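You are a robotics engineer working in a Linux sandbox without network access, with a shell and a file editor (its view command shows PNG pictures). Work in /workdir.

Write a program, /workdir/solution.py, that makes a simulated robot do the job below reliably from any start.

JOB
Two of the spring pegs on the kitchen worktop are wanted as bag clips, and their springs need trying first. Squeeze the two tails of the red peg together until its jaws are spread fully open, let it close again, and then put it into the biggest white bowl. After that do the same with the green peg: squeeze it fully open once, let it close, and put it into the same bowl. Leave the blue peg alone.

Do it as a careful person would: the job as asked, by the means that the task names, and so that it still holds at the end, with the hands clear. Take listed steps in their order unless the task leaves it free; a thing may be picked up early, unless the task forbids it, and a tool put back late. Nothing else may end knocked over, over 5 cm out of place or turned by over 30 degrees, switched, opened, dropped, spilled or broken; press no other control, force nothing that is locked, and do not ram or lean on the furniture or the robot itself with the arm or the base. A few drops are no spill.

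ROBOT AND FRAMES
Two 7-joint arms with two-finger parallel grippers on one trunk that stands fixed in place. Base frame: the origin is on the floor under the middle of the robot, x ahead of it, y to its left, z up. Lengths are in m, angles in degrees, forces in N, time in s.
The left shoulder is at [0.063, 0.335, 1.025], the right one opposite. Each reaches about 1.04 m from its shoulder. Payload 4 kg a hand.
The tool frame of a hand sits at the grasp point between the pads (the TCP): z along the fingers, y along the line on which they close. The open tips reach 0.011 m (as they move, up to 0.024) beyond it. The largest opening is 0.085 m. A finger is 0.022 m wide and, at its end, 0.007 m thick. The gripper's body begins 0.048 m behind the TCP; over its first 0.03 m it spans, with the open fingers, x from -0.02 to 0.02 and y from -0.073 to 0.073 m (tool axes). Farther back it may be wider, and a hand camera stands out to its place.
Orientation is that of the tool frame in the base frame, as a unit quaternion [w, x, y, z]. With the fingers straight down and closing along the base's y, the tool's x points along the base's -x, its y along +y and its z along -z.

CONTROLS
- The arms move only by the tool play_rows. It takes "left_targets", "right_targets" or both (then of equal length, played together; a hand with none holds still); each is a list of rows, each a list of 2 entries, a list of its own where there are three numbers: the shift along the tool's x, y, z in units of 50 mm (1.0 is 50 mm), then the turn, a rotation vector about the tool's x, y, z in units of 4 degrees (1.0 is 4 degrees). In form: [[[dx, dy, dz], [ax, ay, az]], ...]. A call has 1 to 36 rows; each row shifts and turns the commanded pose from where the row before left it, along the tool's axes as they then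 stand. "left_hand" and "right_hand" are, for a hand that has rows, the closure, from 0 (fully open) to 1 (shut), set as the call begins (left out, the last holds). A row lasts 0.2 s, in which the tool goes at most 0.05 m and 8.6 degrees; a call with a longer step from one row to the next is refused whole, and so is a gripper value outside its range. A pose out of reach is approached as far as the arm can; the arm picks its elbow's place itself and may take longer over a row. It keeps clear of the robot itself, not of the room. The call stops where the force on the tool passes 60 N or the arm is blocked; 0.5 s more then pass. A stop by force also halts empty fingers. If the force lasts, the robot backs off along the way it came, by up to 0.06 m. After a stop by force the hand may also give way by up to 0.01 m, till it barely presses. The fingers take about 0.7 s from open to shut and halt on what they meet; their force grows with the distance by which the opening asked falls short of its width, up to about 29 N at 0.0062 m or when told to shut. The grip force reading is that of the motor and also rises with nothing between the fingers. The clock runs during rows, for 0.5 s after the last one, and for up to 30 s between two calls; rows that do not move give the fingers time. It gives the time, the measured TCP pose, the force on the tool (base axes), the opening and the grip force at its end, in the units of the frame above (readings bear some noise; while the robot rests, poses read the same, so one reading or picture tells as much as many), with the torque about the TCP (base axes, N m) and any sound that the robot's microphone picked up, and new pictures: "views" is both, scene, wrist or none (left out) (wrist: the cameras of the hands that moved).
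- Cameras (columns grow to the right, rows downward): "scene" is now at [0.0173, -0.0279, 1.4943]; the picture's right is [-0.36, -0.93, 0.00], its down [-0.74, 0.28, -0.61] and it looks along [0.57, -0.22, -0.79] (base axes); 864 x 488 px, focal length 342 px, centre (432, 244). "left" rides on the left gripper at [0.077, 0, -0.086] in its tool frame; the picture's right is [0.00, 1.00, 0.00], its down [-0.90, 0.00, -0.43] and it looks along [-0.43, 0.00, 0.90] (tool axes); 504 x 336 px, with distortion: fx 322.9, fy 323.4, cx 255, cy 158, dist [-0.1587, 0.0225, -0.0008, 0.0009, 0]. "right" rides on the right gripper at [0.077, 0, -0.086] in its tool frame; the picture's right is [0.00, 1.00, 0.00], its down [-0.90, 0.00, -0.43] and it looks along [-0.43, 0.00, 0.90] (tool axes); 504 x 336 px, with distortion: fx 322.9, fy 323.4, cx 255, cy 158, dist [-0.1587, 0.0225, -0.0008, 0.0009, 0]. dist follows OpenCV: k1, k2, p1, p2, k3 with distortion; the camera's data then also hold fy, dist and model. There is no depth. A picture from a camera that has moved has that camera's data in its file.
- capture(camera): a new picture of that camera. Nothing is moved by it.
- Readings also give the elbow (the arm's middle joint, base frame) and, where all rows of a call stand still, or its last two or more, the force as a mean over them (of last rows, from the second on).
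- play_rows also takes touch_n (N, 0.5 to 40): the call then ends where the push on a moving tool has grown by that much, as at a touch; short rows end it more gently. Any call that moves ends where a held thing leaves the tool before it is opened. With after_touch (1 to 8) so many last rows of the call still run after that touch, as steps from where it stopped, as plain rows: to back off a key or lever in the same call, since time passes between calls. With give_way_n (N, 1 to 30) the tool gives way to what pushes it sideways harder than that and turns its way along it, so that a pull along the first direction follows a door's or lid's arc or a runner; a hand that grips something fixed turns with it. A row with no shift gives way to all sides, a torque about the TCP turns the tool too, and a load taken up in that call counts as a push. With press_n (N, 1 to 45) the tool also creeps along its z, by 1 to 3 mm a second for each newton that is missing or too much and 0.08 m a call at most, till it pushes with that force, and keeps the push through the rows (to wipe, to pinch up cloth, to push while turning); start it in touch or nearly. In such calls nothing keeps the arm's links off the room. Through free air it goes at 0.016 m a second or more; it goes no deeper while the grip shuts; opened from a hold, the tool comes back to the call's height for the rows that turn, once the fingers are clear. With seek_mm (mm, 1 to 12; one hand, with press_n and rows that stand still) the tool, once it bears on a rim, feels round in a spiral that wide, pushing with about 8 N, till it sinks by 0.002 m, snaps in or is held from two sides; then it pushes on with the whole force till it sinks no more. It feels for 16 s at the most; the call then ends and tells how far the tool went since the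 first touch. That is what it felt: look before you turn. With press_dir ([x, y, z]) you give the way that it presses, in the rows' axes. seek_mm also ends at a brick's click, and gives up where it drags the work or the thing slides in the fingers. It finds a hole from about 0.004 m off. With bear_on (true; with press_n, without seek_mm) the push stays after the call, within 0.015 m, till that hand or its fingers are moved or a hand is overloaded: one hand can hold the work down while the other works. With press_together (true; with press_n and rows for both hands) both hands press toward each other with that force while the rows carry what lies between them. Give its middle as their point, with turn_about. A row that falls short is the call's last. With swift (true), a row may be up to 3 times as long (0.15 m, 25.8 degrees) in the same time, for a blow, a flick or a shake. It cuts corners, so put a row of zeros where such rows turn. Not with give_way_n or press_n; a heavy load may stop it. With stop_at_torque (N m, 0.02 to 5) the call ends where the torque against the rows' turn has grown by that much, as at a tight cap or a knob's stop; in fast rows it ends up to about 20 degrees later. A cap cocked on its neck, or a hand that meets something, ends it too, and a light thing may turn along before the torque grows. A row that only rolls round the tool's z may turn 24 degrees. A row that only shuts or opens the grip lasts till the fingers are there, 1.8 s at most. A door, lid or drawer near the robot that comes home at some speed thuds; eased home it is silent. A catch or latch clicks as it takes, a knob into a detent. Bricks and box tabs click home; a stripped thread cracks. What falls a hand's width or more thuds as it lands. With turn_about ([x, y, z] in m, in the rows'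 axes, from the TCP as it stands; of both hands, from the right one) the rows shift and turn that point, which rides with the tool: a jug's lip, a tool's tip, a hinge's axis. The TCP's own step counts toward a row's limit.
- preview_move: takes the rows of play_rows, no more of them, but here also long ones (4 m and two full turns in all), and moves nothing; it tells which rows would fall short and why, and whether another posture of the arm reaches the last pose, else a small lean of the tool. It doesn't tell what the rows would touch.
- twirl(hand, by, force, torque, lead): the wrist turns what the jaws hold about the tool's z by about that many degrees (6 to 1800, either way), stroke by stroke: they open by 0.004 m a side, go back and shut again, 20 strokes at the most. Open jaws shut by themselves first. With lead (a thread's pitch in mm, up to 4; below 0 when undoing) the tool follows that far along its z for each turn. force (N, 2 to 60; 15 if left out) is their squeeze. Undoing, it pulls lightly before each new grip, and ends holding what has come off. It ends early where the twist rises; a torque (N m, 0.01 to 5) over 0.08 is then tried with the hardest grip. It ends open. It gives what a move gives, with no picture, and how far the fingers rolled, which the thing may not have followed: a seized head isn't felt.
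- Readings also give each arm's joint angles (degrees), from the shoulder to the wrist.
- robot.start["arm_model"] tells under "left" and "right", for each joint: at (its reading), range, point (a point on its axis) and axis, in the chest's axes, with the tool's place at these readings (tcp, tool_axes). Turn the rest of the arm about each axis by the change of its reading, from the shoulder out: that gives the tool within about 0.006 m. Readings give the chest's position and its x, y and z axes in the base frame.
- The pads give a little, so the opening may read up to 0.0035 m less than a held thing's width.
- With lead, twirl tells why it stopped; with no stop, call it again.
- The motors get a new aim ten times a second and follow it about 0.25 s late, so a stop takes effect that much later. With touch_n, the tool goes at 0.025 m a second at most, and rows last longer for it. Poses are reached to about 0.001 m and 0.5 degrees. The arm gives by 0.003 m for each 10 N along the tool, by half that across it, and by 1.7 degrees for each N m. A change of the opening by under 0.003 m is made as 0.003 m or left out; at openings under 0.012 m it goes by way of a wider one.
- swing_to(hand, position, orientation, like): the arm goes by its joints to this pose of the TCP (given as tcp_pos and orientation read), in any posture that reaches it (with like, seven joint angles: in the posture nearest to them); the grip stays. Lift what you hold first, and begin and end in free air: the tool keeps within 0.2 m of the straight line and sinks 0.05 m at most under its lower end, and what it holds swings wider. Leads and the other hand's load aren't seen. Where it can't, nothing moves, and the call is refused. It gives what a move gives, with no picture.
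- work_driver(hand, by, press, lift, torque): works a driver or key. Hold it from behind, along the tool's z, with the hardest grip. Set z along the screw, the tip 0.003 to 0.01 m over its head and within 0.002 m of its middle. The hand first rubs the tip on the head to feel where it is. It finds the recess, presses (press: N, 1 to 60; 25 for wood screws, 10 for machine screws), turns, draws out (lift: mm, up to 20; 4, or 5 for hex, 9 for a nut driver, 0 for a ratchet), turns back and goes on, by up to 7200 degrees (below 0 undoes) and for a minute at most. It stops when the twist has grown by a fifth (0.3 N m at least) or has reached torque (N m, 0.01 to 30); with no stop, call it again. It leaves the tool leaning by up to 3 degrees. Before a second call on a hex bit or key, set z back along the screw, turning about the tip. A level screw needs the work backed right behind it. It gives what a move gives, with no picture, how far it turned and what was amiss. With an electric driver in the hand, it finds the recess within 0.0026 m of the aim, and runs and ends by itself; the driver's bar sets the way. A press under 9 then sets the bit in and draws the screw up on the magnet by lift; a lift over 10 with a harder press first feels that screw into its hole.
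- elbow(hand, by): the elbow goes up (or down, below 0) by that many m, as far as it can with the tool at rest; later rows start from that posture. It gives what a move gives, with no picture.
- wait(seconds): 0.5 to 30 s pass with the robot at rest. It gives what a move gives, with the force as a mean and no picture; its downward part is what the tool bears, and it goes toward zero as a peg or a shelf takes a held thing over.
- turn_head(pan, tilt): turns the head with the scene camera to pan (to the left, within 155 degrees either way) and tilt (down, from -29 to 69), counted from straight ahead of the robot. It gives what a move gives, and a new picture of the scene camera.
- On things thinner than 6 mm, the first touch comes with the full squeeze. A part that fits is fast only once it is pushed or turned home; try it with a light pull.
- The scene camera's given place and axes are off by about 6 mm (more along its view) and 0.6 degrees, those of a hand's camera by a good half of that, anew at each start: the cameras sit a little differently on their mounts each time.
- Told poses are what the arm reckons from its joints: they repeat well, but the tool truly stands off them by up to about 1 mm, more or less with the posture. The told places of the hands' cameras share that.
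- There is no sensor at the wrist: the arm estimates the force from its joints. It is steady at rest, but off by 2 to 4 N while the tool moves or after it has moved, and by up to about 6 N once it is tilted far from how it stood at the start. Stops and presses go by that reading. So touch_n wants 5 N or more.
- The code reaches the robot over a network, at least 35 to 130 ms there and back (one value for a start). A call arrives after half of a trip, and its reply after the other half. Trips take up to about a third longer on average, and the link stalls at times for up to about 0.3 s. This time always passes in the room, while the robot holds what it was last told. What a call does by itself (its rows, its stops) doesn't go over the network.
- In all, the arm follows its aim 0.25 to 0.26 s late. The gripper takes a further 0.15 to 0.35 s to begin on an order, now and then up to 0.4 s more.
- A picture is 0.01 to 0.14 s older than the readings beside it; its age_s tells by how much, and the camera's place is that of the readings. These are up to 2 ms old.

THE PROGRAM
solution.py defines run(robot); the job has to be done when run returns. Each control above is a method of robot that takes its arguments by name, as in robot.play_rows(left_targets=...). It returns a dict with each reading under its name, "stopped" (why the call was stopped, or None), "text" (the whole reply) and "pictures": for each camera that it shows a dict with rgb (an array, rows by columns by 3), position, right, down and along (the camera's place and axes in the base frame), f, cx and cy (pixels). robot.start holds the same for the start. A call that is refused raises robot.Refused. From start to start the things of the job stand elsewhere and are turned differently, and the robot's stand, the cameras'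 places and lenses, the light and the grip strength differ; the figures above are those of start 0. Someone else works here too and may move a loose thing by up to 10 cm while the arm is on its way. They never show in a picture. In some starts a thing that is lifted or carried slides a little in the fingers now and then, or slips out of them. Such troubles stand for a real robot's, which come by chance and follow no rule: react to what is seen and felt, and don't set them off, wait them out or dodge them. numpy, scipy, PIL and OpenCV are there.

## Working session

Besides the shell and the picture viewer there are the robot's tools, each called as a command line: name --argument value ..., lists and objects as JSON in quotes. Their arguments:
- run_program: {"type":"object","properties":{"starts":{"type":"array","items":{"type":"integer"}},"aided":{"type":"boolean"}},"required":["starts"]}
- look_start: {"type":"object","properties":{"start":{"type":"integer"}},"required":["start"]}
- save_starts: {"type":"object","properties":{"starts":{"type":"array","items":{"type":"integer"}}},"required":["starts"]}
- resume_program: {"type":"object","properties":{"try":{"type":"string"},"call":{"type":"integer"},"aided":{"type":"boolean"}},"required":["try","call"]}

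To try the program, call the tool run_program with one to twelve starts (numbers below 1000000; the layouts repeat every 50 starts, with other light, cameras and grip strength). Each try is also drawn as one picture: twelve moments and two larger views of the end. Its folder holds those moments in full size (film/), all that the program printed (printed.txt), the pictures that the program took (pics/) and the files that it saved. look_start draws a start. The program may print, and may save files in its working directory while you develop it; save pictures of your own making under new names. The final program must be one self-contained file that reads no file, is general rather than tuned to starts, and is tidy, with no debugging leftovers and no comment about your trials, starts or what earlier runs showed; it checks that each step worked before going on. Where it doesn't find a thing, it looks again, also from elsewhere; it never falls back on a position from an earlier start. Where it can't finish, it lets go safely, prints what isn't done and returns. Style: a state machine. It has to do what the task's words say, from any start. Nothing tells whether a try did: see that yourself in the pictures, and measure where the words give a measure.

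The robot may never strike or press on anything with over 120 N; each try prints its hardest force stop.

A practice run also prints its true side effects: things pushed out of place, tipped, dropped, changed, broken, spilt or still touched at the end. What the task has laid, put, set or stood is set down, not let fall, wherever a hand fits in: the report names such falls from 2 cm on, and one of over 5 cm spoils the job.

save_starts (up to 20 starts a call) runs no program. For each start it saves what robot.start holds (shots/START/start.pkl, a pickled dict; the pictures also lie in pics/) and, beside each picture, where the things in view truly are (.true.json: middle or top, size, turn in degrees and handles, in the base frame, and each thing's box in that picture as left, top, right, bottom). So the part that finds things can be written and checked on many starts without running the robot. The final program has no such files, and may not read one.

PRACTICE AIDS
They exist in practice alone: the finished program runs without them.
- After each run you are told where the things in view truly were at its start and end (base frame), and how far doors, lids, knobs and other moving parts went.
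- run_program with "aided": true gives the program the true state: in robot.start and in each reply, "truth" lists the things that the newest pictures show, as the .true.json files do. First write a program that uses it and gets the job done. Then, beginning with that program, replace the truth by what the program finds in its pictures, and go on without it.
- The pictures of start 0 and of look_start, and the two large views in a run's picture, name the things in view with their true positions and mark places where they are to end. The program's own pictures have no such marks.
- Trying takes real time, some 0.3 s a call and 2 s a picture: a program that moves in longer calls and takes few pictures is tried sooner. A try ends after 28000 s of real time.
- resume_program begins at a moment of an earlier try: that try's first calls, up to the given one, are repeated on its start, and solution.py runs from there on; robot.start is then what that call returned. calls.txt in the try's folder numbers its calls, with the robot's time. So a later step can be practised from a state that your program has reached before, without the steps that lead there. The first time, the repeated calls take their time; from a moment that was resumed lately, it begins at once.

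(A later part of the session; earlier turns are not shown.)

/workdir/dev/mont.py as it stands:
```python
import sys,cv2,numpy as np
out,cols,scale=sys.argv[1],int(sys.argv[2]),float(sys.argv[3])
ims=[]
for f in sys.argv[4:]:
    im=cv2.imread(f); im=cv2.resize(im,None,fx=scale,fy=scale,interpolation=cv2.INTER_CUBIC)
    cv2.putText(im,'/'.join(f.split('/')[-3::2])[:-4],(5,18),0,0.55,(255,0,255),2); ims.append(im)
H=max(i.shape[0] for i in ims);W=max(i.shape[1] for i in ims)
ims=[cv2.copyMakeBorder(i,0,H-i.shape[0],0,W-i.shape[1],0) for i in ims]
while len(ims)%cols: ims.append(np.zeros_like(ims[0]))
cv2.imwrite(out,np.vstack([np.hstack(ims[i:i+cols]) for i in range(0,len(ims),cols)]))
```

run_program --starts '[11,13,14,20,21,22,23,24,25,26]'

```text
start 11: the program ran to its end; ended at 152 s after 79 calls; force stops 0; side effects: none; picture: runs/025_start11/film.png
truly, at the start (base frame, m): first peg lever middle [0.617, 0.037, 0.915], turned to -0.0 degrees (shut 0.0, open 24.0); clothes peg middle [0.606, 0.035, 0.915], turned 111.0 degrees; noodle bowl middle [0.6, -0.126, 0.946], turned -93.0 degrees; fifth peg lever middle [0.694, 0.156, 0.915], turned to -0.0 degrees (shut 0.0, open 24.0); clothes peg middle [0.705, 0.155, 0.915], turned -84.0 degrees; clothes peg middle [0.539, 0.014, 0.915], turned 180.0 degrees; fourth peg lever middle [0.541, 0.025, 0.915], turned to -0.0 degrees (shut 0.0, open 24.0); dipping dish middle [0.58, 0.25, 0.927], turned 180.0 degrees; dipping sauce bottle lid middle [0.7, 0.25, 1.073], turned -90.0 degrees; dish sponge middle [0.545, 0.4, 0.925]; dipping sauce bottle middle [0.7, 0.25, 0.994], turned -90.0 degrees; mango cube middle [0.613, -0.398, 0.925], turned -176.0 degrees
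truly, at the end (base frame, m): first peg lever middle [0.604, -0.131, 0.919], turned to -0.0 degrees (shut 0.0, open 24.0); clothes peg middle [0.594, -0.127, 0.919], turned 78.0 degrees; noodle bowl middle [0.6, -0.126, 0.946], turned -93.0 degrees; fifth peg lever middle [0.599, -0.123, 0.93], turned to -0.0 degrees (shut 0.0, open 24.0); clothes peg middle [0.601, -0.134, 0.93], turned -161.0 degrees; dish sponge middle [0.545, 0.4, 0.925]; green scouring sponge middle [0.545, 0.58, 0.922]; mango cube middle [0.613, -0.398, 0.925], turned -176.0 degrees; mango cube middle [0.612, -0.363, 0.925], turned -171.0 degrees; mango plate middle [0.63, -0.38, 0.919], turned 171.0 degrees; dipping dish middle [0.58, 0.25, 0.927], turned 180.0 degrees; mango cube middle [0.649, -0.399, 0.925], turned 180.0 degrees; mango cube middle [0.65, -0.362, 0.925], turned -169.0 degrees; dipping sauce bottle lid middle [0.7, 0.25, 1.073], turned -90.0 degrees; dipping sauce bottle middle [0.7, 0.25, 0.994], turned -90.0 degrees
truly, parts that move: first peg lever turns from 0 (shut) to 24 (open) degrees: -0 at the start, -0 to 24 on the way, -0 at the end; fifth peg lever turns from 0 (shut) to 24 (open) degrees: -0 at the start, -0 to 24 on the way, -0 at the end; fourth peg lever turns from 0 (shut) to 24 (open) degrees: -0 at the start, -0 to -0 on the way, -0 at the end; steamer switch slides from 0 (shut) to 2 (open) mm: -0 at the start, -0 to -0 on the way, -0 at the end; blender speed dial turns from 0 (shut) to 120 (open) degrees: 0 at the start, 0 to 0 on the way, 0 at the end; blender drive turns from 0 (shut) to 180 (open) degrees: -0 at the start, -0 to -0 on the way, -0 at the end

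start 13: the program ran to its end; ended at 205 s after 103 calls; force stops 0; side effects: none; picture: runs/025_start13/film.png
truly, at the start (base frame, m): first peg lever middle [0.508, 0.131, 0.915], turned to -0.0 degrees (shut 0.0, open 24.0); clothes peg middle [0.519, 0.133, 0.915], turned -71.0 degrees; noodle bowl middle [0.648, -0.136, 0.946], turned 0.0 degrees; fifth peg lever middle [0.627, 0.0, 0.915], turned to -0.0 degrees (shut 0.0, open 24.0); clothes peg middle [0.629, 0.01, 0.915], turned -4.0 degrees; fourth peg lever middle [0.541, 0.025, 0.915], turned to -0.0 degrees (shut 0.0, open 24.0); clothes peg middle [0.539, 0.014, 0.915], turned 180.0 degrees; dipping dish middle [0.58, 0.25, 0.927], turned 180.0 degrees; dish sponge middle [0.545, 0.4, 0.925]; dipping sauce bottle middle [0.7, 0.25, 0.994], turned -90.0 degrees
truly, at the end (base frame, m): clothes peg middle [0.647, -0.142, 0.919], turned 160.0 degrees; noodle bowl middle [0.648, -0.136, 0.946], turned 0.0 degrees; fifth peg lever middle [0.646, -0.142, 0.93], turned to -0.0 degrees (shut 0.0, open 24.0); clothes peg middle [0.644, -0.131, 0.93], turned 21.0 degrees; dish sponge middle [0.545, 0.4, 0.925]; green scouring sponge middle [0.545, 0.58, 0.922]; mango cube middle [0.613, -0.398, 0.925], turned -176.0 degrees; mango cube middle [0.612, -0.363, 0.925], turned -171.0 degrees; mango plate middle [0.63, -0.38, 0.919], turned 171.0 degrees; dipping dish middle [0.58, 0.25, 0.927], turned 180.0 degrees; mango cube middle [0.649, -0.399, 0.925], turned 180.0 degrees; mango cube middle [0.65, -0.362, 0.925], turned -169.0 degrees; dipping sauce bottle lid middle [0.7, 0.25, 1.073], turned -90.0 degrees; dipping sauce bottle middle [0.7, 0.25, 0.994], turned -90.0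 degrees
truly, parts that move: first peg lever turns from 0 (shut) to 24 (open) degrees: -0 at the start, -0 to 24 on the way, -0 at the end; fifth peg lever turns from 0 (shut) to 24 (open) degrees: -0 at the start, -0 to 24 on the way, -0 at the end; fourth peg lever turns from 0 (shut) to 24 (open) degrees: -0 at the start, -0 to -0 on the way, -0 at the end; steamer switch slides from 0 (shut) to 2 (open) mm: -0 at the start, -0 to -0 on the way, -0 at the end; blender speed dial turns from 0 (shut) to 120 (open) degrees: 0 at the start, 0 to 0 on the way, 0 at the end; blender drive turns from 0 (shut) to 180 (open) degrees: -0 at the start, -0 to -0 on the way, -0 at the end

start 14: the program ran to its end; ended at 332 s after 161 calls; force stops 0; side effects: none; picture: runs/025_start14/film.png
truly, at the start (base frame, m): first peg lever middle [0.682, 0.189, 0.915], turned to -0.0 degrees (shut 0.0, open 24.0); clothes peg middle [0.692, 0.192, 0.915], turned -62.0 degrees; noodle bowl middle [0.618, -0.078, 0.946], turned 176.0 degrees; fifth peg lever middle [0.773, 0.165, 0.915], turned to -0.0 degrees (shut 0.0, open 24.0); clothes peg middle [0.781, 0.158, 0.915], turned -122.0 degrees; dipping dish middle [0.63, 0.3, 0.927], turned -180.0 degrees; clothes peg middle [0.589, 0.064, 0.915], turned -180.0 degrees; fourth peg lever middle [0.591, 0.075, 0.915], turned to -0.0 degrees (shut 0.0, open 24.0); dish sponge middle [0.595, 0.45, 0.925]; dipping sauce bottle lid middle [0.75, 0.3, 1.073], turned -90.0 degrees; dipping sauce bottle middle [0.75, 0.3, 0.994], turned -90.0 degrees; mango cube middle [0.662, -0.313, 0.925], turned -171.0 degrees
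truly, at the end (base frame, m): first peg lever middle [0.613, -0.075, 0.919], turned to -0.0 degrees (shut 0.0, open 24.0); clothes peg middle [0.623, -0.078, 0.919], turned -100.0 degrees; noodle bowl middle [0.618, -0.078, 0.946], turned 176.0 degrees; fifth peg lever middle [0.614, -0.083, 0.93], turned to -0.0 degrees (shut 0.0, open 24.0); clothes peg middle [0.616, -0.073, 0.93], turned 1.0 degrees; dish sponge middle [0.595, 0.45, 0.925]; green scouring sponge middle [0.595, 0.63, 0.922]; dipping dish middle [0.63, 0.3, 0.927], turned -180.0 degrees; mango cube middle [0.663, -0.348, 0.925], turned -176.0 degrees; mango cube middle [0.662, -0.313, 0.925], turned -171.0 degrees; dipping sauce bottle lid middle [0.75, 0.3, 1.073], turned -90.0 degrees; mango plate middle [0.68, -0.33, 0.919], turned 171.0 degrees; mango cube middle [0.699, -0.349, 0.925], turned 180.0 degrees
truly, parts that move: first peg lever turns from 0 (shut) to 24 (open) degrees: -0 at the start, -0 to 24 on the way, -0 at the end; fifth peg lever turns from 0 (shut) to 24 (open) degrees: -0 at the start, -0 to 24 on the way, -0 at the end; fourth peg lever turns from 0 (shut) to 24 (open) degrees: -0 at the start, -0 to -0 on the way, -0 at the end; steamer switch slides from 0 (shut) to 2 (open) mm: -0 at the start, -0 to -0 on the way, -0 at the end; blender speed dial turns from 0 (shut) to 120 (open) degrees: 0 at the start, 0 to 0 on the way, 0 at the end; blender drive turns from 0 (shut) to 180 (open) degrees: -0 at the start, -0 to -0 on the way, -0 at the end
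Trouble: the green peg is not between the fingers
Trouble: the fingers did not get hold of the green peg

start 20: the program ran to its end; ended at 169 s after 82 calls; force stops 0; side effects: none; picture: runs/025_start20/film.png
truly, at the start (base frame, m): first peg lever middle [0.686, 0.154, 0.915], turned to -0.0 degrees (shut 0.0, open 24.0); clothes peg middle [0.689, 0.164, 0.915], turned -5.0 degrees; noodle bowl middle [0.605, -0.124, 0.946], turned 106.0 degrees; fifth peg lever middle [0.492, 0.164, 0.915], turned to -0.0 degrees (shut 0.0, open 24.0); clothes peg middle [0.499, 0.157, 0.915], turned -127.0 degrees; clothes peg middle [0.539, 0.014, 0.915], turned 180.0 degrees; fourth peg lever middle [0.541, 0.025, 0.915], turned to -0.0 degrees (shut 0.0, open 24.0); dipping dish middle [0.58, 0.25, 0.927], turned 180.0 degrees; dipping sauce bottle lid middle [0.7, 0.25, 1.073], turned -90.0 degrees; dish sponge middle [0.545, 0.4, 0.925]
truly, at the end (base frame, m): first peg lever middle [0.577, -0.139, 0.924], turned to -0.0 degrees (shut 0.0, open 24.0); clothes peg middle [0.586, -0.136, 0.92], turned -61.0 degrees; noodle bowl middle [0.598, -0.127, 0.946], turned 111.0 degrees; fifth peg lever middle [0.6, -0.123, 0.926], turned to -0.0 degrees (shut 0.0, open 24.0); clothes peg middle [0.598, -0.133, 0.929], turned 177.0 degrees; dish sponge middle [0.545, 0.4, 0.925]; green scouring sponge middle [0.545, 0.58, 0.922]; mango cube middle [0.613, -0.398, 0.925], turned -176.0 degrees; mango cube middle [0.612, -0.363, 0.925], turned -171.0 degrees; mango plate middle [0.63, -0.38, 0.919], turned 171.0 degrees; dipping dish middle [0.58, 0.25, 0.927], turned 180.0 degrees; mango cube middle [0.649, -0.399, 0.925], turned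 180.0 degrees; mango cube middle [0.65, -0.362, 0.925], turned -169.0 degrees; dipping sauce bottle lid middle [0.7, 0.25, 1.073], turned -90.0 degrees; dipping sauce bottle middle [0.7, 0.25, 0.994], turned -90.0 degrees
truly, parts that move: first peg lever turns from 0 (shut) to 24 (open) degrees: -0 at the start, -0 to 24 on the way, -0 at the end; fifth peg lever turns from 0 (shut) to 24 (open) degrees: -0 at the start, -0 to 24 on the way, -0 at the end; fourth peg lever turns from 0 (shut) to 24 (open) degrees: -0 at the start, -0 to -0 on the way, -0 at the end; steamer switch slides from 0 (shut) to 2 (open) mm: -0 at the start, -0 to -0 on the way, -0 at the end; blender speed dial turns from 0 (shut) to 120 (open) degrees: 0 at the start, 0 to 0 on the way, 0 at the end; blender drive turns from 0 (shut) to 180 (open) degrees: -0 at the start, -0 to -0 on the way, -0 at the end; left cupboard door turns from 0 (shut) to 94 (open) degrees: 0 at the start, 0 to 0 on the way, 0 at the end

start 21: the program ran to its end; ended at 204 s after 107 calls; force stops 0; side effects: none; picture: runs/025_start21/film.png
truly, at the start (base frame, m): first peg lever middle [0.682, 0.205, 0.915], turned to -0.0 degrees (shut 0.0, open 24.0); clothes peg middle [0.693, 0.208, 0.915], turned -64.0 degrees; noodle bowl middle [0.681, -0.048, 0.946], turned -94.0 degrees; fifth peg lever middle [0.647, 0.144, 0.915], turned to -0.0 degrees (shut 0.0, open 24.0); clothes peg middle [0.636, 0.144, 0.915], turned 98.0 degrees; clothes peg middle [0.589, 0.064, 0.915], turned -180.0 degrees; fourth peg lever middle [0.591, 0.075, 0.915], turned to -0.0 degrees (shut 0.0, open 24.0); dipping dish middle [0.63, 0.3, 0.927], turned -180.0 degrees; dipping sauce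 bottle lid middle [0.75, 0.3, 1.073], turned -90.0 degrees; dish sponge middle [0.595, 0.45, 0.925]; dipping sauce bottle middle [0.75, 0.3, 0.994], turned -90.0 degrees; mango cube middle [0.662, -0.313, 0.925], turned -171.0 degrees
truly, at the end (base frame, m): first peg lever middle [0.685, -0.046, 0.919], turned to -0.0 degrees (shut 0.0, open 24.0); clothes peg middle [0.68, -0.055, 0.919], turned 160.0 degrees; noodle bowl middle [0.681, -0.048, 0.946], turned -94.0 degrees; fifth peg lever middle [0.686, -0.051, 0.93], turned to -0.0 degrees (shut 0.0, open 24.0); clothes peg middle [0.676, -0.051, 0.93], turned 100.0 degrees; dish sponge middle [0.595, 0.45, 0.925]; dipping dish middle [0.63, 0.3, 0.927], turned -180.0 degrees; green scouring sponge middle [0.595, 0.63, 0.922]; mango cube middle [0.663, -0.348, 0.925], turned -176.0 degrees; mango cube middle [0.662, -0.313, 0.925], turned -171.0 degrees; dipping sauce bottle lid middle [0.75, 0.3, 1.073], turned -90.0 degrees; mango plate middle [0.68, -0.33, 0.919], turned 171.0 degrees; mango cube middle [0.699, -0.349, 0.925], turned 180.0 degrees
truly, parts that move: first peg lever turns from 0 (shut) to 24 (open) degrees: -0 at the start, -0 to 24 on the way, -0 at the end; fifth peg lever turns from 0 (shut) to 24 (open) degrees: -0 at the start, -0 to 24 on the way, -0 at the end; fourth peg lever turns from 0 (shut) to 24 (open) degrees: -0 at the start, -0 to -0 on the way, -0 at the end; steamer switch slides from 0 (shut) to 2 (open) mm: -0 at the start, -0 to -0 on the way, -0 at the end; blender speed dial turns from 0 (shut) to 120 (open) degrees: 0 at the start, 0 to 0 on the way, 0 at the end; blender drive turns from 0 (shut) to 180 (open) degrees: -0 at the start, -0 to -0 on the way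, -0 at the end
Trouble: the red peg is not between the fingers

start 22: the program ran to its end; ended at 163 s after 83 calls; force stops 0; side effects: none; picture: runs/025_start22/film.png
truly, at the start (base frame, m): first peg lever middle [0.66, 0.135, 0.915], turned to -0.0 degrees (shut 0.0, open 24.0); clothes peg middle [0.669, 0.141, 0.915], turned -41.0 degrees; noodle bowl middle [0.558, -0.162, 0.946], turned -18.0 degrees; fifth peg lever middle [0.667, -0.002, 0.915], turned to -0.0 degrees (shut 0.0, open 24.0); clothes peg middle [0.657, 0.002, 0.915], turned 81.0 degrees; clothes peg middle [0.539, 0.014, 0.915], turned 180.0 degrees; fourth peg lever middle [0.541, 0.025, 0.915], turned to -0.0 degrees (shut 0.0, open 24.0); dipping dish middle [0.58, 0.25, 0.927], turned 180.0 degrees; dish sponge middle [0.545, 0.4, 0.925]; dipping sauce bottle middle [0.7, 0.25, 0.994], turned -90.0 degrees; mango cube middle [0.612, -0.363, 0.925], turned -171.0 degrees
truly, at the end (base frame, m): first peg lever middle [0.555, -0.164, 0.919], turned to -0.0 degrees (shut 0.0, open 24.0); clothes peg middle [0.566, -0.164, 0.919], turned -80.0 degrees; noodle bowl middle [0.558, -0.162, 0.946], turned -18.0 degrees; fifth peg lever middle [0.558, -0.164, 0.93], turned to -0.0 degrees (shut 0.0, open 24.0); clothes peg middle [0.564, -0.155, 0.93], turned -21.0 degrees; dish sponge middle [0.545, 0.4, 0.925]; green scouring sponge middle [0.545, 0.58, 0.922]; mango cube middle [0.613, -0.398, 0.925], turned -176.0 degrees; mango cube middle [0.612, -0.363, 0.925], turned -171.0 degrees; mango plate middle [0.63, -0.38, 0.919], turned 171.0 degrees; dipping dish middle [0.58, 0.25, 0.927], turned 180.0 degrees; mango cube middle [0.649, -0.399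, 0.925], turned 180.0 degrees; mango cube middle [0.65, -0.362, 0.925], turned -169.0 degrees; dipping sauce bottle lid middle [0.7, 0.25, 1.073], turned -90.0 degrees; dipping sauce bottle middle [0.7, 0.25, 0.994], turned -90.0 degrees
truly, parts that move: first peg lever turns from 0 (shut) to 24 (open) degrees: -0 at the start, -0 to 24 on the way, -0 at the end; fifth peg lever turns from 0 (shut) to 24 (open) degrees: -0 at the start, -0 to 24 on the way, -0 at the end; fourth peg lever turns from 0 (shut) to 24 (open) degrees: -0 at the start, -0 to -0 on the way, -0 at the end; steamer switch slides from 0 (shut) to 2 (open) mm: -0 at the start, -0 to -0 on the way, -0 at the end; blender speed dial turns from 0 (shut) to 120 (open) degrees: 0 at the start, 0 to 0 on the way, 0 at the end; blender drive turns from 0 (shut) to 180 (open) degrees: -0 at the start, -0 to -0 on the way, -0 at the end

start 23: the program ran to its end; ended at 168 s after 86 calls; force stops 0; side effects: none; picture: runs/025_start23/film.png
truly, at the start (base frame, m): first peg lever middle [0.51, 0.168, 0.915], turned to -0.0 degrees (shut 0.0, open 24.0); clothes peg middle [0.5, 0.171, 0.915], turned 84.0 degrees; noodle bowl middle [0.576, -0.114, 0.946], turned -161.0 degrees; fifth peg lever middle [0.602, 0.119, 0.915], turned to -0.0 degrees (shut 0.0, open 24.0); clothes peg middle [0.591, 0.117, 0.915], turned 112.0 degrees; dipping dish middle [0.58, 0.25, 0.927], turned 180.0 degrees; dish sponge middle [0.545, 0.4, 0.925]; dipping sauce bottle lid middle [0.7, 0.25, 1.073], turned -90.0 degrees; clothes peg middle [0.539, 0.014, 0.915], turned 180.0 degrees; fourth peg lever middle [0.541, 0.025, 0.915], turned to -0.0 degrees (shut 0.0, open 24.0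); dipping sauce bottle middle [0.7, 0.25, 0.994], turned -90.0 degrees; green scouring sponge middle [0.545, 0.58, 0.922]
truly, at the end (base frame, m): first peg lever middle [0.582, -0.117, 0.919], turned to -0.0 degrees (shut 0.0, open 24.0); clothes peg middle [0.572, -0.114, 0.919], turned 81.0 degrees; noodle bowl middle [0.576, -0.114, 0.946], turned -161.0 degrees; fifth peg lever middle [0.582, -0.111, 0.93], turned to -0.0 degrees (shut 0.0, open 24.0); clothes peg middle [0.574, -0.117, 0.93], turned 139.0 degrees; dish sponge middle [0.545, 0.4, 0.925]; green scouring sponge middle [0.545, 0.58, 0.922]; mango cube middle [0.613, -0.398, 0.925], turned -176.0 degrees; mango cube middle [0.612, -0.363, 0.925], turned -171.0 degrees; mango plate middle [0.63, -0.38, 0.919], turned 171.0 degrees; dipping dish middle [0.58, 0.25, 0.927], turned 180.0 degrees; mango cube middle [0.649, -0.399, 0.925], turned 180.0 degrees; mango cube middle [0.65, -0.362, 0.925], turned -169.0 degrees; dipping sauce bottle lid middle [0.7, 0.25, 1.073], turned -90.0 degrees; dipping sauce bottle middle [0.7, 0.25, 0.994], turned -90.0 degrees
truly, parts that move: first peg lever turns from 0 (shut) to 24 (open) degrees: -0 at the start, -0 to 24 on the way, -0 at the end; fifth peg lever turns from 0 (shut) to 24 (open) degrees: -0 at the start, -0 to 24 on the way, -0 at the end; fourth peg lever turns from 0 (shut) to 24 (open) degrees: -0 at the start, -0 to -0 on the way, -0 at the end; steamer switch slides from 0 (shut) to 2 (open) mm: -0 at the start, -0 to -0 on the way, -0 at the end; blender speed dial turns from 0 (shut) to 120 (open) degrees: 0 at the start, 0 to 0 on the way, 0 at the end; blender drive turns from 0 (shut) to 180 (open) degrees: -0 at the start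, -0 to -0 on the way, -0 at the end

start 24: the program ran to its end; ended at 154 s after 79 calls; force stops 0; side effects: none; picture: runs/025_start24/film.png
truly, at the start (base frame, m): first peg lever middle [0.668, 0.093, 0.915], turned to -0.0 degrees (shut 0.0, open 24.0); clothes peg middle [0.657, 0.094, 0.915], turned 94.0 degrees; noodle bowl middle [0.565, -0.174, 0.946], turned -98.0 degrees; fifth peg lever middle [0.709, 0.164, 0.915], turned to -0.0 degrees (shut 0.0, open 24.0); clothes peg middle [0.698, 0.163, 0.915], turned 109.0 degrees; clothes peg middle [0.539, 0.014, 0.915], turned 180.0 degrees; fourth peg lever middle [0.541, 0.025, 0.915], turned to -0.0 degrees (shut 0.0, open 24.0); dipping dish middle [0.58, 0.25, 0.927], turned 180.0 degrees; dipping sauce bottle lid middle [0.7, 0.25, 1.073], turned -90.0 degrees; dish sponge middle [0.545, 0.4, 0.925]; dipping sauce bottle middle [0.7, 0.25, 0.994], turned -90.0 degrees; mango cube middle [0.612, -0.363, 0.925], turned -171.0 degrees
truly, at the end (base frame, m): first peg lever middle [0.566, -0.169, 0.919], turned to -0.0 degrees (shut 0.0, open 24.0); clothes peg middle [0.563, -0.179, 0.919], turned 179.0 degrees; noodle bowl middle [0.565, -0.174, 0.946], turned -98.0 degrees; fifth peg lever middle [0.569, -0.174, 0.93], turned to -0.0 degrees (shut 0.0, open 24.0); clothes peg middle [0.559, -0.174, 0.93], turned 100.0 degrees; dish sponge middle [0.545, 0.4, 0.925]; green scouring sponge middle [0.545, 0.58, 0.922]; mango cube middle [0.613, -0.398, 0.925], turned -176.0 degrees; mango cube middle [0.612, -0.363, 0.925], turned -171.0 degrees; mango plate middle [0.63, -0.38, 0.919], turned 171.0 degrees; dipping dish middle [0.58, 0.25, 0.927], turned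 180.0 degrees; mango cube middle [0.649, -0.399, 0.925], turned 180.0 degrees; mango cube middle [0.65, -0.362, 0.925], turned -169.0 degrees; dipping sauce bottle lid middle [0.7, 0.25, 1.073], turned -90.0 degrees; dipping sauce bottle middle [0.7, 0.25, 0.994], turned -90.0 degrees
truly, parts that move: first peg lever turns from 0 (shut) to 24 (open) degrees: -0 at the start, -0 to 24 on the way, -0 at the end; fifth peg lever turns from 0 (shut) to 24 (open) degrees: -0 at the start, -0 to 24 on the way, -0 at the end; fourth peg lever turns from 0 (shut) to 24 (open) degrees: -0 at the start, -0 to -0 on the way, -0 at the end; steamer switch slides from 0 (shut) to 2 (open) mm: -0 at the start, -0 to -0 on the way, -0 at the end; blender speed dial turns from 0 (shut) to 120 (open) degrees: 0 at the start, 0 to 0 on the way, 0 at the end; blender drive turns from 0 (shut) to 180 (open) degrees: -0 at the start, -0 to -0 on the way, -0 at the end

start 25: the program ran to its end; ended at 183 s after 96 calls; force stops 0; side effects: none; picture: runs/025_start25/film.png
truly, at the start (base frame, m): first peg lever middle [0.602, 0.199, 0.915], turned to -0.0 degrees (shut 0.0, open 24.0); clothes peg middle [0.591, 0.2, 0.915], turned 96.0 degrees; noodle bowl middle [0.584, -0.087, 0.946], turned 162.0 degrees; fifth peg lever middle [0.696, 0.172, 0.915], turned to -0.0 degrees (shut 0.0, open 24.0); clothes peg middle [0.689, 0.18, 0.915], turned 49.0 degrees; clothes peg middle [0.539, 0.064, 0.915], turned 180.0 degrees; fourth peg lever middle [0.541, 0.075, 0.915], turned to -0.0 degrees (shut 0.0, open 24.0); dipping dish middle [0.58, 0.3, 0.927], turned 180.0 degrees; dipping sauce bottle lid middle [0.7, 0.3, 1.073], turned -90.0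 degrees; mango cube middle [0.612, -0.313, 0.925], turned -171.0 degrees; mango cube middle [0.65, -0.312, 0.925], turned -169.0 degrees
truly, at the end (base frame, m): first peg lever middle [0.59, -0.087, 0.919], turned to -0.0 degrees (shut 0.0, open 24.0); clothes peg middle [0.58, -0.09, 0.919], turned 119.0 degrees; noodle bowl middle [0.584, -0.087, 0.946], turned 162.0 degrees; fifth peg lever middle [0.581, -0.092, 0.93], turned to -0.0 degrees (shut 0.0, open 24.0); clothes peg middle [0.586, -0.083, 0.93], turned -20.0 degrees; dish sponge middle [0.545, 0.45, 0.925]; dipping dish middle [0.58, 0.3, 0.927], turned 180.0 degrees; green scouring sponge middle [0.545, 0.63, 0.922]; mango cube middle [0.613, -0.348, 0.925], turned -176.0 degrees; dipping sauce bottle lid middle [0.7, 0.3, 1.073], turned -90.0 degrees; mango cube middle [0.612, -0.313, 0.925], turned -171.0 degrees; mango plate middle [0.63, -0.33, 0.919], turned 171.0 degrees; mango cube middle [0.649, -0.349, 0.925], turned 180.0 degrees; mango cube middle [0.65, -0.312, 0.925], turned -169.0 degrees; dipping sauce bottle middle [0.7, 0.3, 0.994], turned -90.0 degrees
truly, parts that move: first peg lever turns from 0 (shut) to 24 (open) degrees: -0 at the start, -0 to 24 on the way, -0 at the end; fifth peg lever turns from 0 (shut) to 24 (open) degrees: -0 at the start, -0 to 24 on the way, -0 at the end; fourth peg lever turns from 0 (shut) to 24 (open) degrees: -0 at the start, -0 to -0 on the way, -0 at the end; steamer switch slides from 0 (shut) to 2 (open) mm: -0 at the start, -0 to -0 on the way, -0 at the end; blender speed dial turns from 0 (shut) to 120 (open) degrees: 0 at the start, 0 to 0 on the way, 0 at the end; blender drive turns from 0 (shut) to 180 (open) degrees: -0 at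 the start, -0 to -0 on the way, -0 at the end

start 26: the program ran to its end; ended at 264 s after 132 calls; force stops 0; side effects: none; picture: runs/025_start26/film.png
truly, at the start (base frame, m): first peg lever middle [0.793, 0.031, 0.915], turned to -0.0 degrees (shut 0.0, open 24.0); clothes peg middle [0.784, 0.037, 0.915], turned 65.0 degrees; noodle bowl middle [0.652, -0.158, 0.946], turned 12.0 degrees; fifth peg lever middle [0.707, 0.278, 0.915], turned to -0.0 degrees (shut 0.0, open 24.0); clothes peg middle [0.696, 0.279, 0.915], turned 94.0 degrees; dipping dish middle [0.63, 0.25, 0.927], turned 180.0 degrees; clothes peg middle [0.589, 0.014, 0.915], turned 180.0 degrees; dish sponge middle [0.595, 0.4, 0.925]; fourth peg lever middle [0.591, 0.025, 0.915], turned to -0.0 degrees (shut 0.0, open 24.0); dipping sauce bottle lid middle [0.75, 0.25, 1.073], turned -90.0 degrees; dipping sauce bottle middle [0.75, 0.25, 0.994], turned -90.0 degrees
truly, at the end (base frame, m): first peg lever middle [0.652, -0.166, 0.919], turned to -0.0 degrees (shut 0.0, open 24.0); clothes peg middle [0.65, -0.156, 0.919], turned 21.0 degrees; noodle bowl middle [0.652, -0.158, 0.946], turned 12.0 degrees; fifth peg lever middle [0.65, -0.164, 0.93], turned to -0.0 degrees (shut 0.0, open 24.0); clothes peg middle [0.656, -0.155, 0.93], turned -19.0 degrees; dish sponge middle [0.595, 0.4, 0.925]; green scouring sponge middle [0.595, 0.58, 0.922]; mango cube middle [0.663, -0.399, 0.925], turned -176.0 degrees; mango cube middle [0.662, -0.364, 0.925], turned -171.0 degrees; dipping dish middle [0.63, 0.25, 0.927], turned 180.0 degrees; mango plate middle [0.68, -0.38, 0.919], turned 171.0 degrees; mango cube middle [0.699, -0.399, 0.925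], turned 180.0 degrees; mango cube middle [0.7, -0.362, 0.925], turned -169.0 degrees
truly, parts that move: first peg lever turns from 0 (shut) to 24 (open) degrees: -0 at the start, -0 to 24 on the way, -0 at the end; fifth peg lever turns from 0 (shut) to 24 (open) degrees: -0 at the start, -0 to 24 on the way, -0 at the end; fourth peg lever turns from 0 (shut) to 24 (open) degrees: -0 at the start, -0 to -0 on the way, -0 at the end; steamer switch slides from 0 (shut) to 2 (open) mm: -0 at the start, -0 to -0 on the way, -0 at the end; blender speed dial turns from 0 (shut) to 120 (open) degrees: 0 at the start, 0 to 0 on the way, 0 at the end; blender drive turns from 0 (shut) to 180 (open) degrees: -0 at the start, -0 to -0 on the way, -0 at the end
Trouble: the green peg is not between the fingers
```

```bash
cd /workdir && python3 dev/brief.py runs/025_start{14,20,21,26}; python3 dev/brief.py runs/025_start{11,13,22,23,24,25} | grep -n 'LOOK\|!!'; grep -v '^  tops' runs/025_start20/log.txt | cut -c1-230
```

```text
=== runs/025_start14 
[13s SURVEY] 
 squeeze l a32 t0 p0 r0 cl27.4 @0.69,0.19,-62 d0 b#2(0.88,1.2) SQ(9.7,15.9,v0.36) 
 put_in_bowl l a-11 t0 p0 r0 cl33.8 @0.68,0.19,-62 d0 b#6(0.86,0.9) g14.7 down l a-11 t0 p0 r0 cl7.9 d0 
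 squeeze r a32 t-180 p30 r0 cl29.7 @0.77,0.16,-122 d1 b#10(0.90,0.7) SQ(9.2,20.5,v0.88) 
 put_in_bowl l a-11 t-180 p30 r-6 cl13.4 @0.78,0.16,-122 d1 b#14(0.00,0.0) !! the green peg is not between the fingers 
[152s SURVEY] 
 put_aside l a4 t75 p30 r0 cl0.3 @0.85,0.21,-85 d1 b#16(0.83,1.8) g48.8 !! the fingers did not get hold of the green peg 
[216s SURVEY] 
 put_aside l a4 t82 p40 r0 cl-5.0 @0.86,0.20,-83 d0 b#18(0.80,1.9) g62.7 aside l a4 t82 p40 r0 cl28.4 @0.66,0.15,-60 d2 
 put_in_bowl l a-11 t0 p0 r0 cl33.8 @0.66,0.15,-60 d0 b#22(0.81,1.6) g14.3 down l a-11 t0 p0 r0 cl8.5 d8!
=== runs/025_start20 
[14s SURVEY] 
 squeeze l a32 t0 p5 r6 cl8.6 @0.69,0.16,-5 d1 b#2(0.85,0.8) SQ(10.1,15.2,v0.38) 
 put_in_bowl l a-11 t0 p15 r6 cl19.4 @0.69,0.16,-5 d1 b#6(0.89,0.9) g14.7 down l a-11 t0 p10 r0 cl8.1 d1!LEFT 
 squeeze r a32 t-180 p0 r0 cl34.4 @0.50,0.16,-128 d1 b#10(0.88,0.6) SQ(10.1,20.7,v0.87) 
 put_in_bowl r a-11 t-180 p0 r0 cl33.8 @0.50,0.16,-127 d0 b#14(0.87,0.1) g14.1 down r a-11 t-180 p0 r0 cl7.9 d11!
=== runs/025_start21 
[14s SURVEY] 
 squeeze l a32 t0 p0 r0 cl21.3 @0.69,0.21,-64 d1 b#2(0.00,0.0) !! the red peg is not between the fingers 
[64s SURVEY] 
 squeeze l a32 t-180 p5 r0 cl34.5 @0.74,0.14,-122 d0 b#4(0.93,0.5) SQ(9.5,22.2,v0.90) 
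 put_in_bowl l a-11 t-180 p10 r0 cl31.0 @0.74,0.14,-122 d1 b#8(0.90,0.9) g14.0 down l a-11 t-180 p15 r0 cl10.2 d1 
 squeeze l a32 t-180 p0 r0 cl34.4 @0.64,0.14,98 d1 b#12(0.87,0.5) SQ(9.5,21.2,v0.84) 
 put_in_bowl l a-11 t-180 p10 r0 cl33.7 @0.64,0.14,99 d0 b#16(0.88,1.0) g14.3 down l a-11 t-180 p15 r0 cl9.4 d8!
=== runs/025_start26 
[14s SURVEY] 
 put_aside l a4 t-82 p40 r0 cl22.4 @0.79,0.03,66 d1 b#2(0.91,0.7) g63.2 aside l a4 t-82 p40 r0 cl20.0 @0.66,0.09,20 d1 
 squeeze l a32 t0 p0 r0 cl34.4 @0.66,0.09,20 d0 b#6(0.92,1.1) SQ(9.5,14.0,v0.35) 
 put_in_bowl r a-11 t0 p10 r0 cl33.7 @0.66,0.09,20 d1 b#10(0.91,1.6) g14.8 down r a-11 t0 p5 r0 cl8.7 d2 
 squeeze l a32 t0 p-5 r-6 cl12.7 @0.70,0.28,94 d0 b#14(0.00,0.0) !! the green peg is not between the fingers 
[160s SURVEY] 
 squeeze l a32 t0 p35 r0 cl22.7 @0.70,0.36,55 d1 b#16(0.80,4.8) SQ(9.2,12.3,v0.21) 
 put_in_bowl l a-11 t0 p10 r0 cl14.2 @0.70,0.36,55 d1 b#20(0.86,1.3) g14.8 down l a-11 t0 p15 r0 cl6.9 d7!
0s get_ready red
14s survey red
  room True ([0.6059, -0.1247], 0.0863, 0.0695) {'red': '(0.6874,0.1587) yaw -5.0 spr 0.0 fit 7.63', 'green': '(0.4970,0.1615) yaw -127.9 spr 0.0 fit 3.57', 'blue': '(0.5431,0.0196) yaw 179.7 spr 0.0 fit 5.25'}
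46s choose red
  squeeze: left a32 t0 p5 r6 o34 slant0.5 cl8.6 worth-0.0 (0.6874,0.1587) yaw -5.0 spr 0.0 fit 7.63 [0.718, 0.154, 0.937, 5.512, 5.525, -5.262]
46s approach red
  route [[0.36, 0.44, 1.2, 10.0, 0.0, -0.0], [0.36, 0.44, 1.2, 10.0, 0.0, -0.0], [0.46, 0.15, 1.07, 10.0, 4.0, -5.0], [0.71, 0.15, 1.07, 10.0, 4.0, -5.0], [0.71, 0.15, 1.02, 8.0, 5.0, -5.0]]
  look ok=True surprise=0 bowl [ 0.6059 -0.1247] 0.96 red (0.6851,0.1589) yaw -4.7 spr 0.0 fit 0.91 joints [-156.2, -53.9, -147.1, 28.6, -20.7, 93.9, -2.4]
58s reach_down red
  down 0.0006 None
  between#2 w 0.0344 f 0.0 spr 0.0 fit 0.85 vis 1.00 shift 0.8
65s squeeze red
  spread#3 w 0.0101 f 43.4 spr 15.2 fit 0.87 vis 0.38 shift 4.0
68s let_close red
72s check_closed red
  look ok=True surprise=0 bowl [ 0.6059 -0.1247] 0.96 red (0.6856,0.1601) yaw -4.8 spr 0.0 fit 0.91 joints [-157.8, -58.5, -140.7, 18.4, -27.5, 102.5, -3.5]
73s choose red
  put_in_bowl: left a-11 t0 p15 r6 o27 slant1.0 cl19.4 worth1.0 (0.6856,0.1601) yaw -4.8 spr 0.0 fit 0.91 [0.671, 0.159, 0.938, 15.464, 4.587, -5.581]
73s approach red
  route [[0.65, 0.15, 1.02, 15.0, 5.0, -6.0]]
  look ok=True surprise=0 bowl [ 0.6059 -0.1247] 0.96 red (0.6860,0.1601) yaw -4.7 spr 0.0 fit 0.93 joints [-139.4, -39.0, -136.2, 65.5, -21.0, 69.5, 3.2]
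76s reach_down red
  down 0.0008 None
  between#6 w 0.0275 f 0.0 spr 0.0 fit 0.89 vis 1.00 shift 0.9
83s pick_up red
  gripped 0.0147 43.0
84s lift red
86s put_in_bowl red
  down: left a-11 t0 p10 r0 o31 slant1.0 cl8.1 worth9.3 (0.6041,-0.1216) yaw -60.0 spr 0.0 fit 1.00 [0.597, -0.11, 0.943, 5.0, -8.66, -60.0]
  route [[0.59, -0.09, 1.05, 5.0, -9.0, -60.0]]
  look ok=True surprise=0 bowl [ 0.6059 -0.1247] 0.96 red None joints [-137.5, -50.4, -148.0, 30.7, -30.4, 94.0, 32.6]
  down 0.0008 stopped in row 3 (left hand): the held thing left the tool;  0.0
103s check_bowl red
  look ok=True surprise=0 bowl [ 0.5995 -0.1277] 0.81 red None joints [-136.9, -50.9, -145.3, 30.2, -32.6, 94.8, 33.0]
104s choose green
  squeeze: right a32 t-180 p0 r0 o34 slant1.0 cl34.4 worth20.2 (0.4970,0.1615) yaw -127.9 spr 0.0 fit 3.57 [0.477, 0.136, 0.935, 0.0, -0.0, 52.087]
104s approach green
  route [[0.36, 0.44, 1.2, 10.0, 0.0, 0.0]]
  route [[0.48, 0.14, 1.02, 0.0, -0.0, 52.0]]
  look ok=True surprise=0 bowl [ 0.5995 -0.1277] 0.81 green (0.4963,0.1623) yaw -127.7 spr 0.0 fit 0.91 joints [-125.5, -49.4, -151.0, 37.6, -21.8, 96.3, 15.1]
118s reach_down green
  down 0.0011 None
  between#10 w 0.0340 f 0.1 spr 0.0 fit 0.88 vis 1.00 shift 0.6
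125s squeeze green
  spread#11 w 0.0101 f 42.7 spr 20.7 fit 0.86 vis 0.87 shift 0.7
127s let_close green
132s check_closed green
  look ok=True surprise=0 bowl [ 0.5995 -0.1277] 0.81 green (0.4961,0.1622) yaw -127.2 spr 0.0 fit 0.91 joints [-124.0, -50.1, -145.8, 37.2, -25.8, 97.3, 16.3]
133s choose green
  put_in_bowl: right a-11 t-180 p0 r0 o27 slant1.0 cl33.8 worth10.5 (0.4961,0.1622) yaw -127.2 spr 0.0 fit 0.91 [0.503, 0.171, 0.935, 0.0, -0.0, 52.813]
133s approach green
  route [[0.5, 0.17, 1.02, 2.0, 2.0, 53.0]]
  look ok=True surprise=0 bowl [ 0.5995 -0.1277] 0.81 green (0.4965,0.1627) yaw -127.4 spr 0.0 fit 0.90 joints [-128.1, -57.1, -146.9, 20.8, -28.7, 102.6, 12.5]
136s reach_down green
  down 0.0005 None
  between#14 w 0.0275 f 0.1 spr 0.0 fit 0.87 vis 1.00 shift 0.1
143s pick_up green
  gripped 0.0141 42.9
144s lift green
147s put_in_bowl green
  down: right a-11 t-180 p0 r0 o31 slant1.0 cl7.9 worth10.1 (0.6030,-0.1277) yaw -180.0 spr 0.0 fit 1.00 [0.614, -0.128, 0.942, 0.0, -0.0, 0.0]
  route [[0.61, -0.13, 1.05, 0.0, -0.0, 0.0]]
  look ok=True surprise=0 bowl [ 0.5995 -0.1277] 0.81 green None joints [-147.0, -44.8, -136.6, 45.0, -29.2, 97.8, -3.3]
  down 0.0107 stopped in row 3 (right hand): the force on the tool changed 0.0141
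163s check_bowl green
  look ok=True surprise=0 bowl [ 0.5995 -0.1277] 0.81 green None joints [-146.6, -44.9, -135.4, 45.3, -30.0, 98.0, -3.3]
164s choose None
  route [[0.36, -0.44, 1.2, 10.0, -0.0, -0.0]]
```

```bash
cd /workdir && ls runs/025_start20/pics/*.png | sed -n 21,27p; sed -n 36,50p runs/025_start20/calls.txt | cut -c1-200; python3 dev/mont.py /tmp/m.png 3 1.0 $(ls runs/025_start20/pics/*.png | sed -n 23,25p) $(ls runs/025_start20/pics/*.png | tail -2)
```

```text
runs/025_start20/pics/040_left.png
runs/025_start20/pics/044_left.png
runs/025_start20/pics/048_left.png
runs/025_start20/pics/055_left.png
runs/025_start20/pics/062_left.png
runs/025_start20/pics/071_right.png
runs/025_start20/pics/075_right.png
36 82.6 s play_rows
37 84.0 s play_rows
38 86.4 s play_rows
39 86.7 s preview_move
40 88.9 s play_rows
41 90.2 s play_rows
42 91.0 s play_rows
43 96.8 s play_rows
44 98.5 s play_rows
45 99.9 s play_rows
46 102.7 s play_rows
47 103.5 s play_rows
48 103.9 s preview_move
49 108.8 s play_rows
50 110.0 s play_rows
```

View /tmp/m.png

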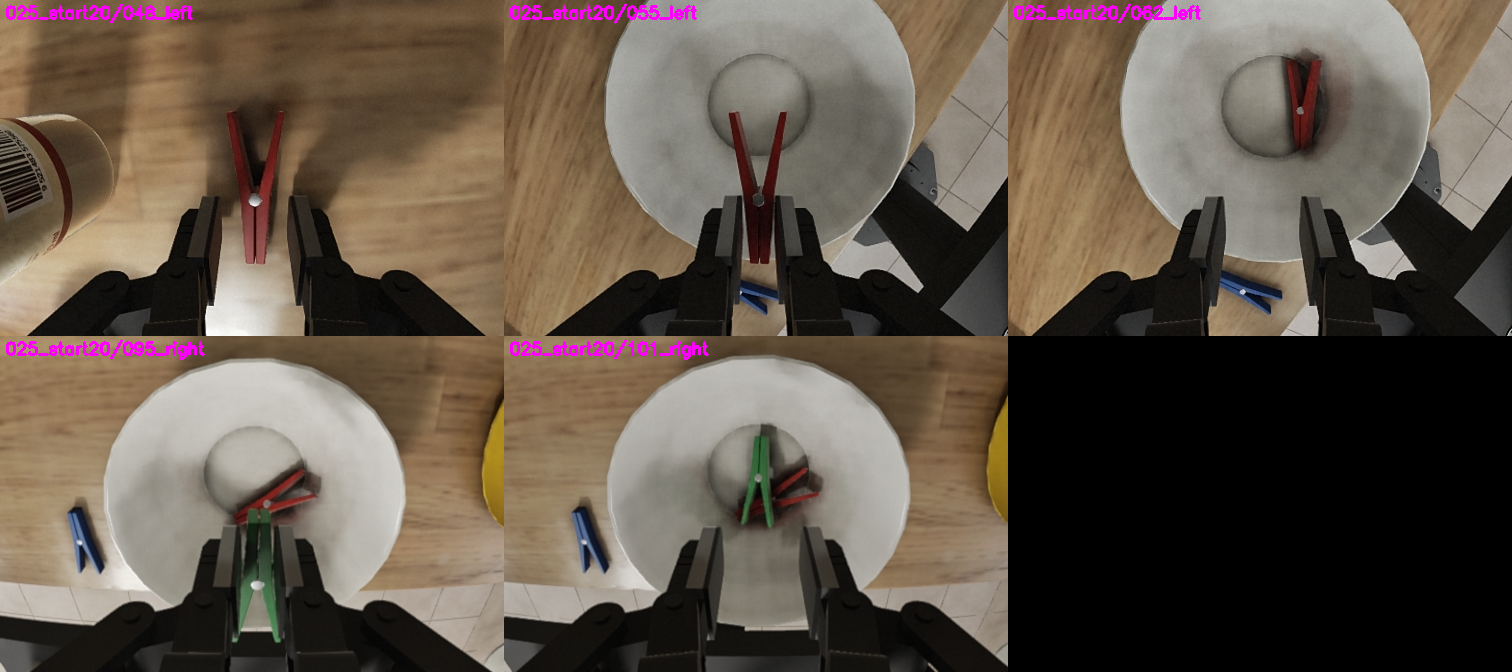

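```bash
cd /workdir && grep -A14 '^1[89][0-9]s choose' runs/025_start14/log.txt | cut -c1-200; grep -A14 '^2[45][0-9]s choose' runs/025_start14/log.txt | cut -c1-200;  ls runs/025_start14/pics/*.png | sed -n '48,52p;64,70p' | xargs -n1 basename | tr '\n' ' '
```

```text
190s choose green
  put_aside: left a4 t75 p30 r0 o76 slant1.0 cl0.3 worth-12.7 (0.8537,0.2145) yaw -85.1 spr 0.0 fit 5.23 [0.845, 0.21, 0.932, 29.533, -5.275, -10.128]
190s approach green
  route [[0.36, 0.44, 1.2, 10.0, -0.0, 0.0], [0.8, 0.22, 1.12, 30.0, -5.0, -10.0], [0.8, 0.22, 1.01, 30.0, -5.0, -10.0]]
  look ok=True surprise=0 bowl [ 0.6163 -0.0777] 0.88 green (0.8542,0.2155) yaw -85.1 spr 0.0 fit 0.92 joints [-158.0, -46.9, -141.3, 56.8, -39.3, 56.1, 24.4]
204s reach_down green
  down 0.001 None
  between#16 w 0.0763 f 0.1 spr 0.0 fit 0.83 vis 1.00 shift 1.8
211s pick_up green
  gripped 0.0488 1.0
  !! Trouble: the fingers did not get hold of the green peg
213s recover green
216s survey green
  route [[0.8, 0.22, 1.12, 29.0, -5.0, -10.0], [0.36, 0.44, 1.2, 10.0, 0.0, 0.0], [0.36, 0.44, 1.2, 10.0, 0.0, 0.0]]
  room True ([0.6168, -0.0777], 0.0861, 0.0689) {'red': '(0.6187,-0.0745) yaw -99.2 spr 0.0 fit 5.43', 'green': '(0.8562,0.2019) yaw -83.0 spr 0.0 fit 5.12', 'blue': '(0.5894,0.0693) yaw 179.8 spr 0.0
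253s choose green
  put_aside: left a4 t82 p40 r0 o76 slant1.0 cl-5.0 worth-18.0 (0.8562,0.2019) yaw -83.0 spr 0.0 fit 5.12 [0.846, 0.197, 0.932, 39.994, -0.686, -0.983]
253s approach green
  route [[0.36, 0.44, 1.2, 10.0, -0.0, 0.0], [0.36, 0.44, 1.2, 10.0, -0.0, 0.0], [0.46, 0.2, 1.03, 40.0, -1.0, -1.0], [0.79, 0.2, 1.03, 40.0, -1.0, -1.0], [0.79, 0.2, 1.0, 40.0, -1.0, -1.0]]
  look ok=True surprise=0 bowl [ 0.6168 -0.0777] 0.86 green (0.8567,0.2033) yaw -82.0 spr 0.0 fit 0.91 joints [-152.0, -40.7, -148.3, 74.8, -28.4, 30.3, 10.5]
267s reach_down green
  down 0.0002 None
  between#18 w 0.0763 f 0.0 spr 0.0 fit 0.80 vis 1.00 shift 1.9
273s pick_up green
  gripped 0.0627 27.2
275s lift green
277s put_aside green
  aside: left a4 t82 p40 r0 o80 slant1.0 cl28.4 worth11.0 (0.6558,0.1480) yaw -60.0 spr 0.0 fit 1.00 [0.648, 0.14, 0.932, 37.087, 14.984, 22.0]
  route [[0.6, 0.12, 1.0, 37.0, 15.0, 22.0]]
  look ok=True surprise=0 bowl [ 0.6168 -0.0777] 0.86 green None joints [-103.2, -43.1, -109.5, 94.2, -21.1, 37.6, -32.8]
135_left.png 136_left.png 138_left.png 139_left.png 140_left.png 167_left.png 173_left.png 178_left.png 181_left.png 187_left.png 193_left.png 
```

```bash
cd /workdir && P=runs/025_start14/pics; python3 dev/mont.py /tmp/m.png 2 1.2 $(ls $P/*.png | awk -F/ '$4>"119" && $4<"130"' | tail -2) $P/167_left.png $P/173_left.png
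```

```text
(no output)
```

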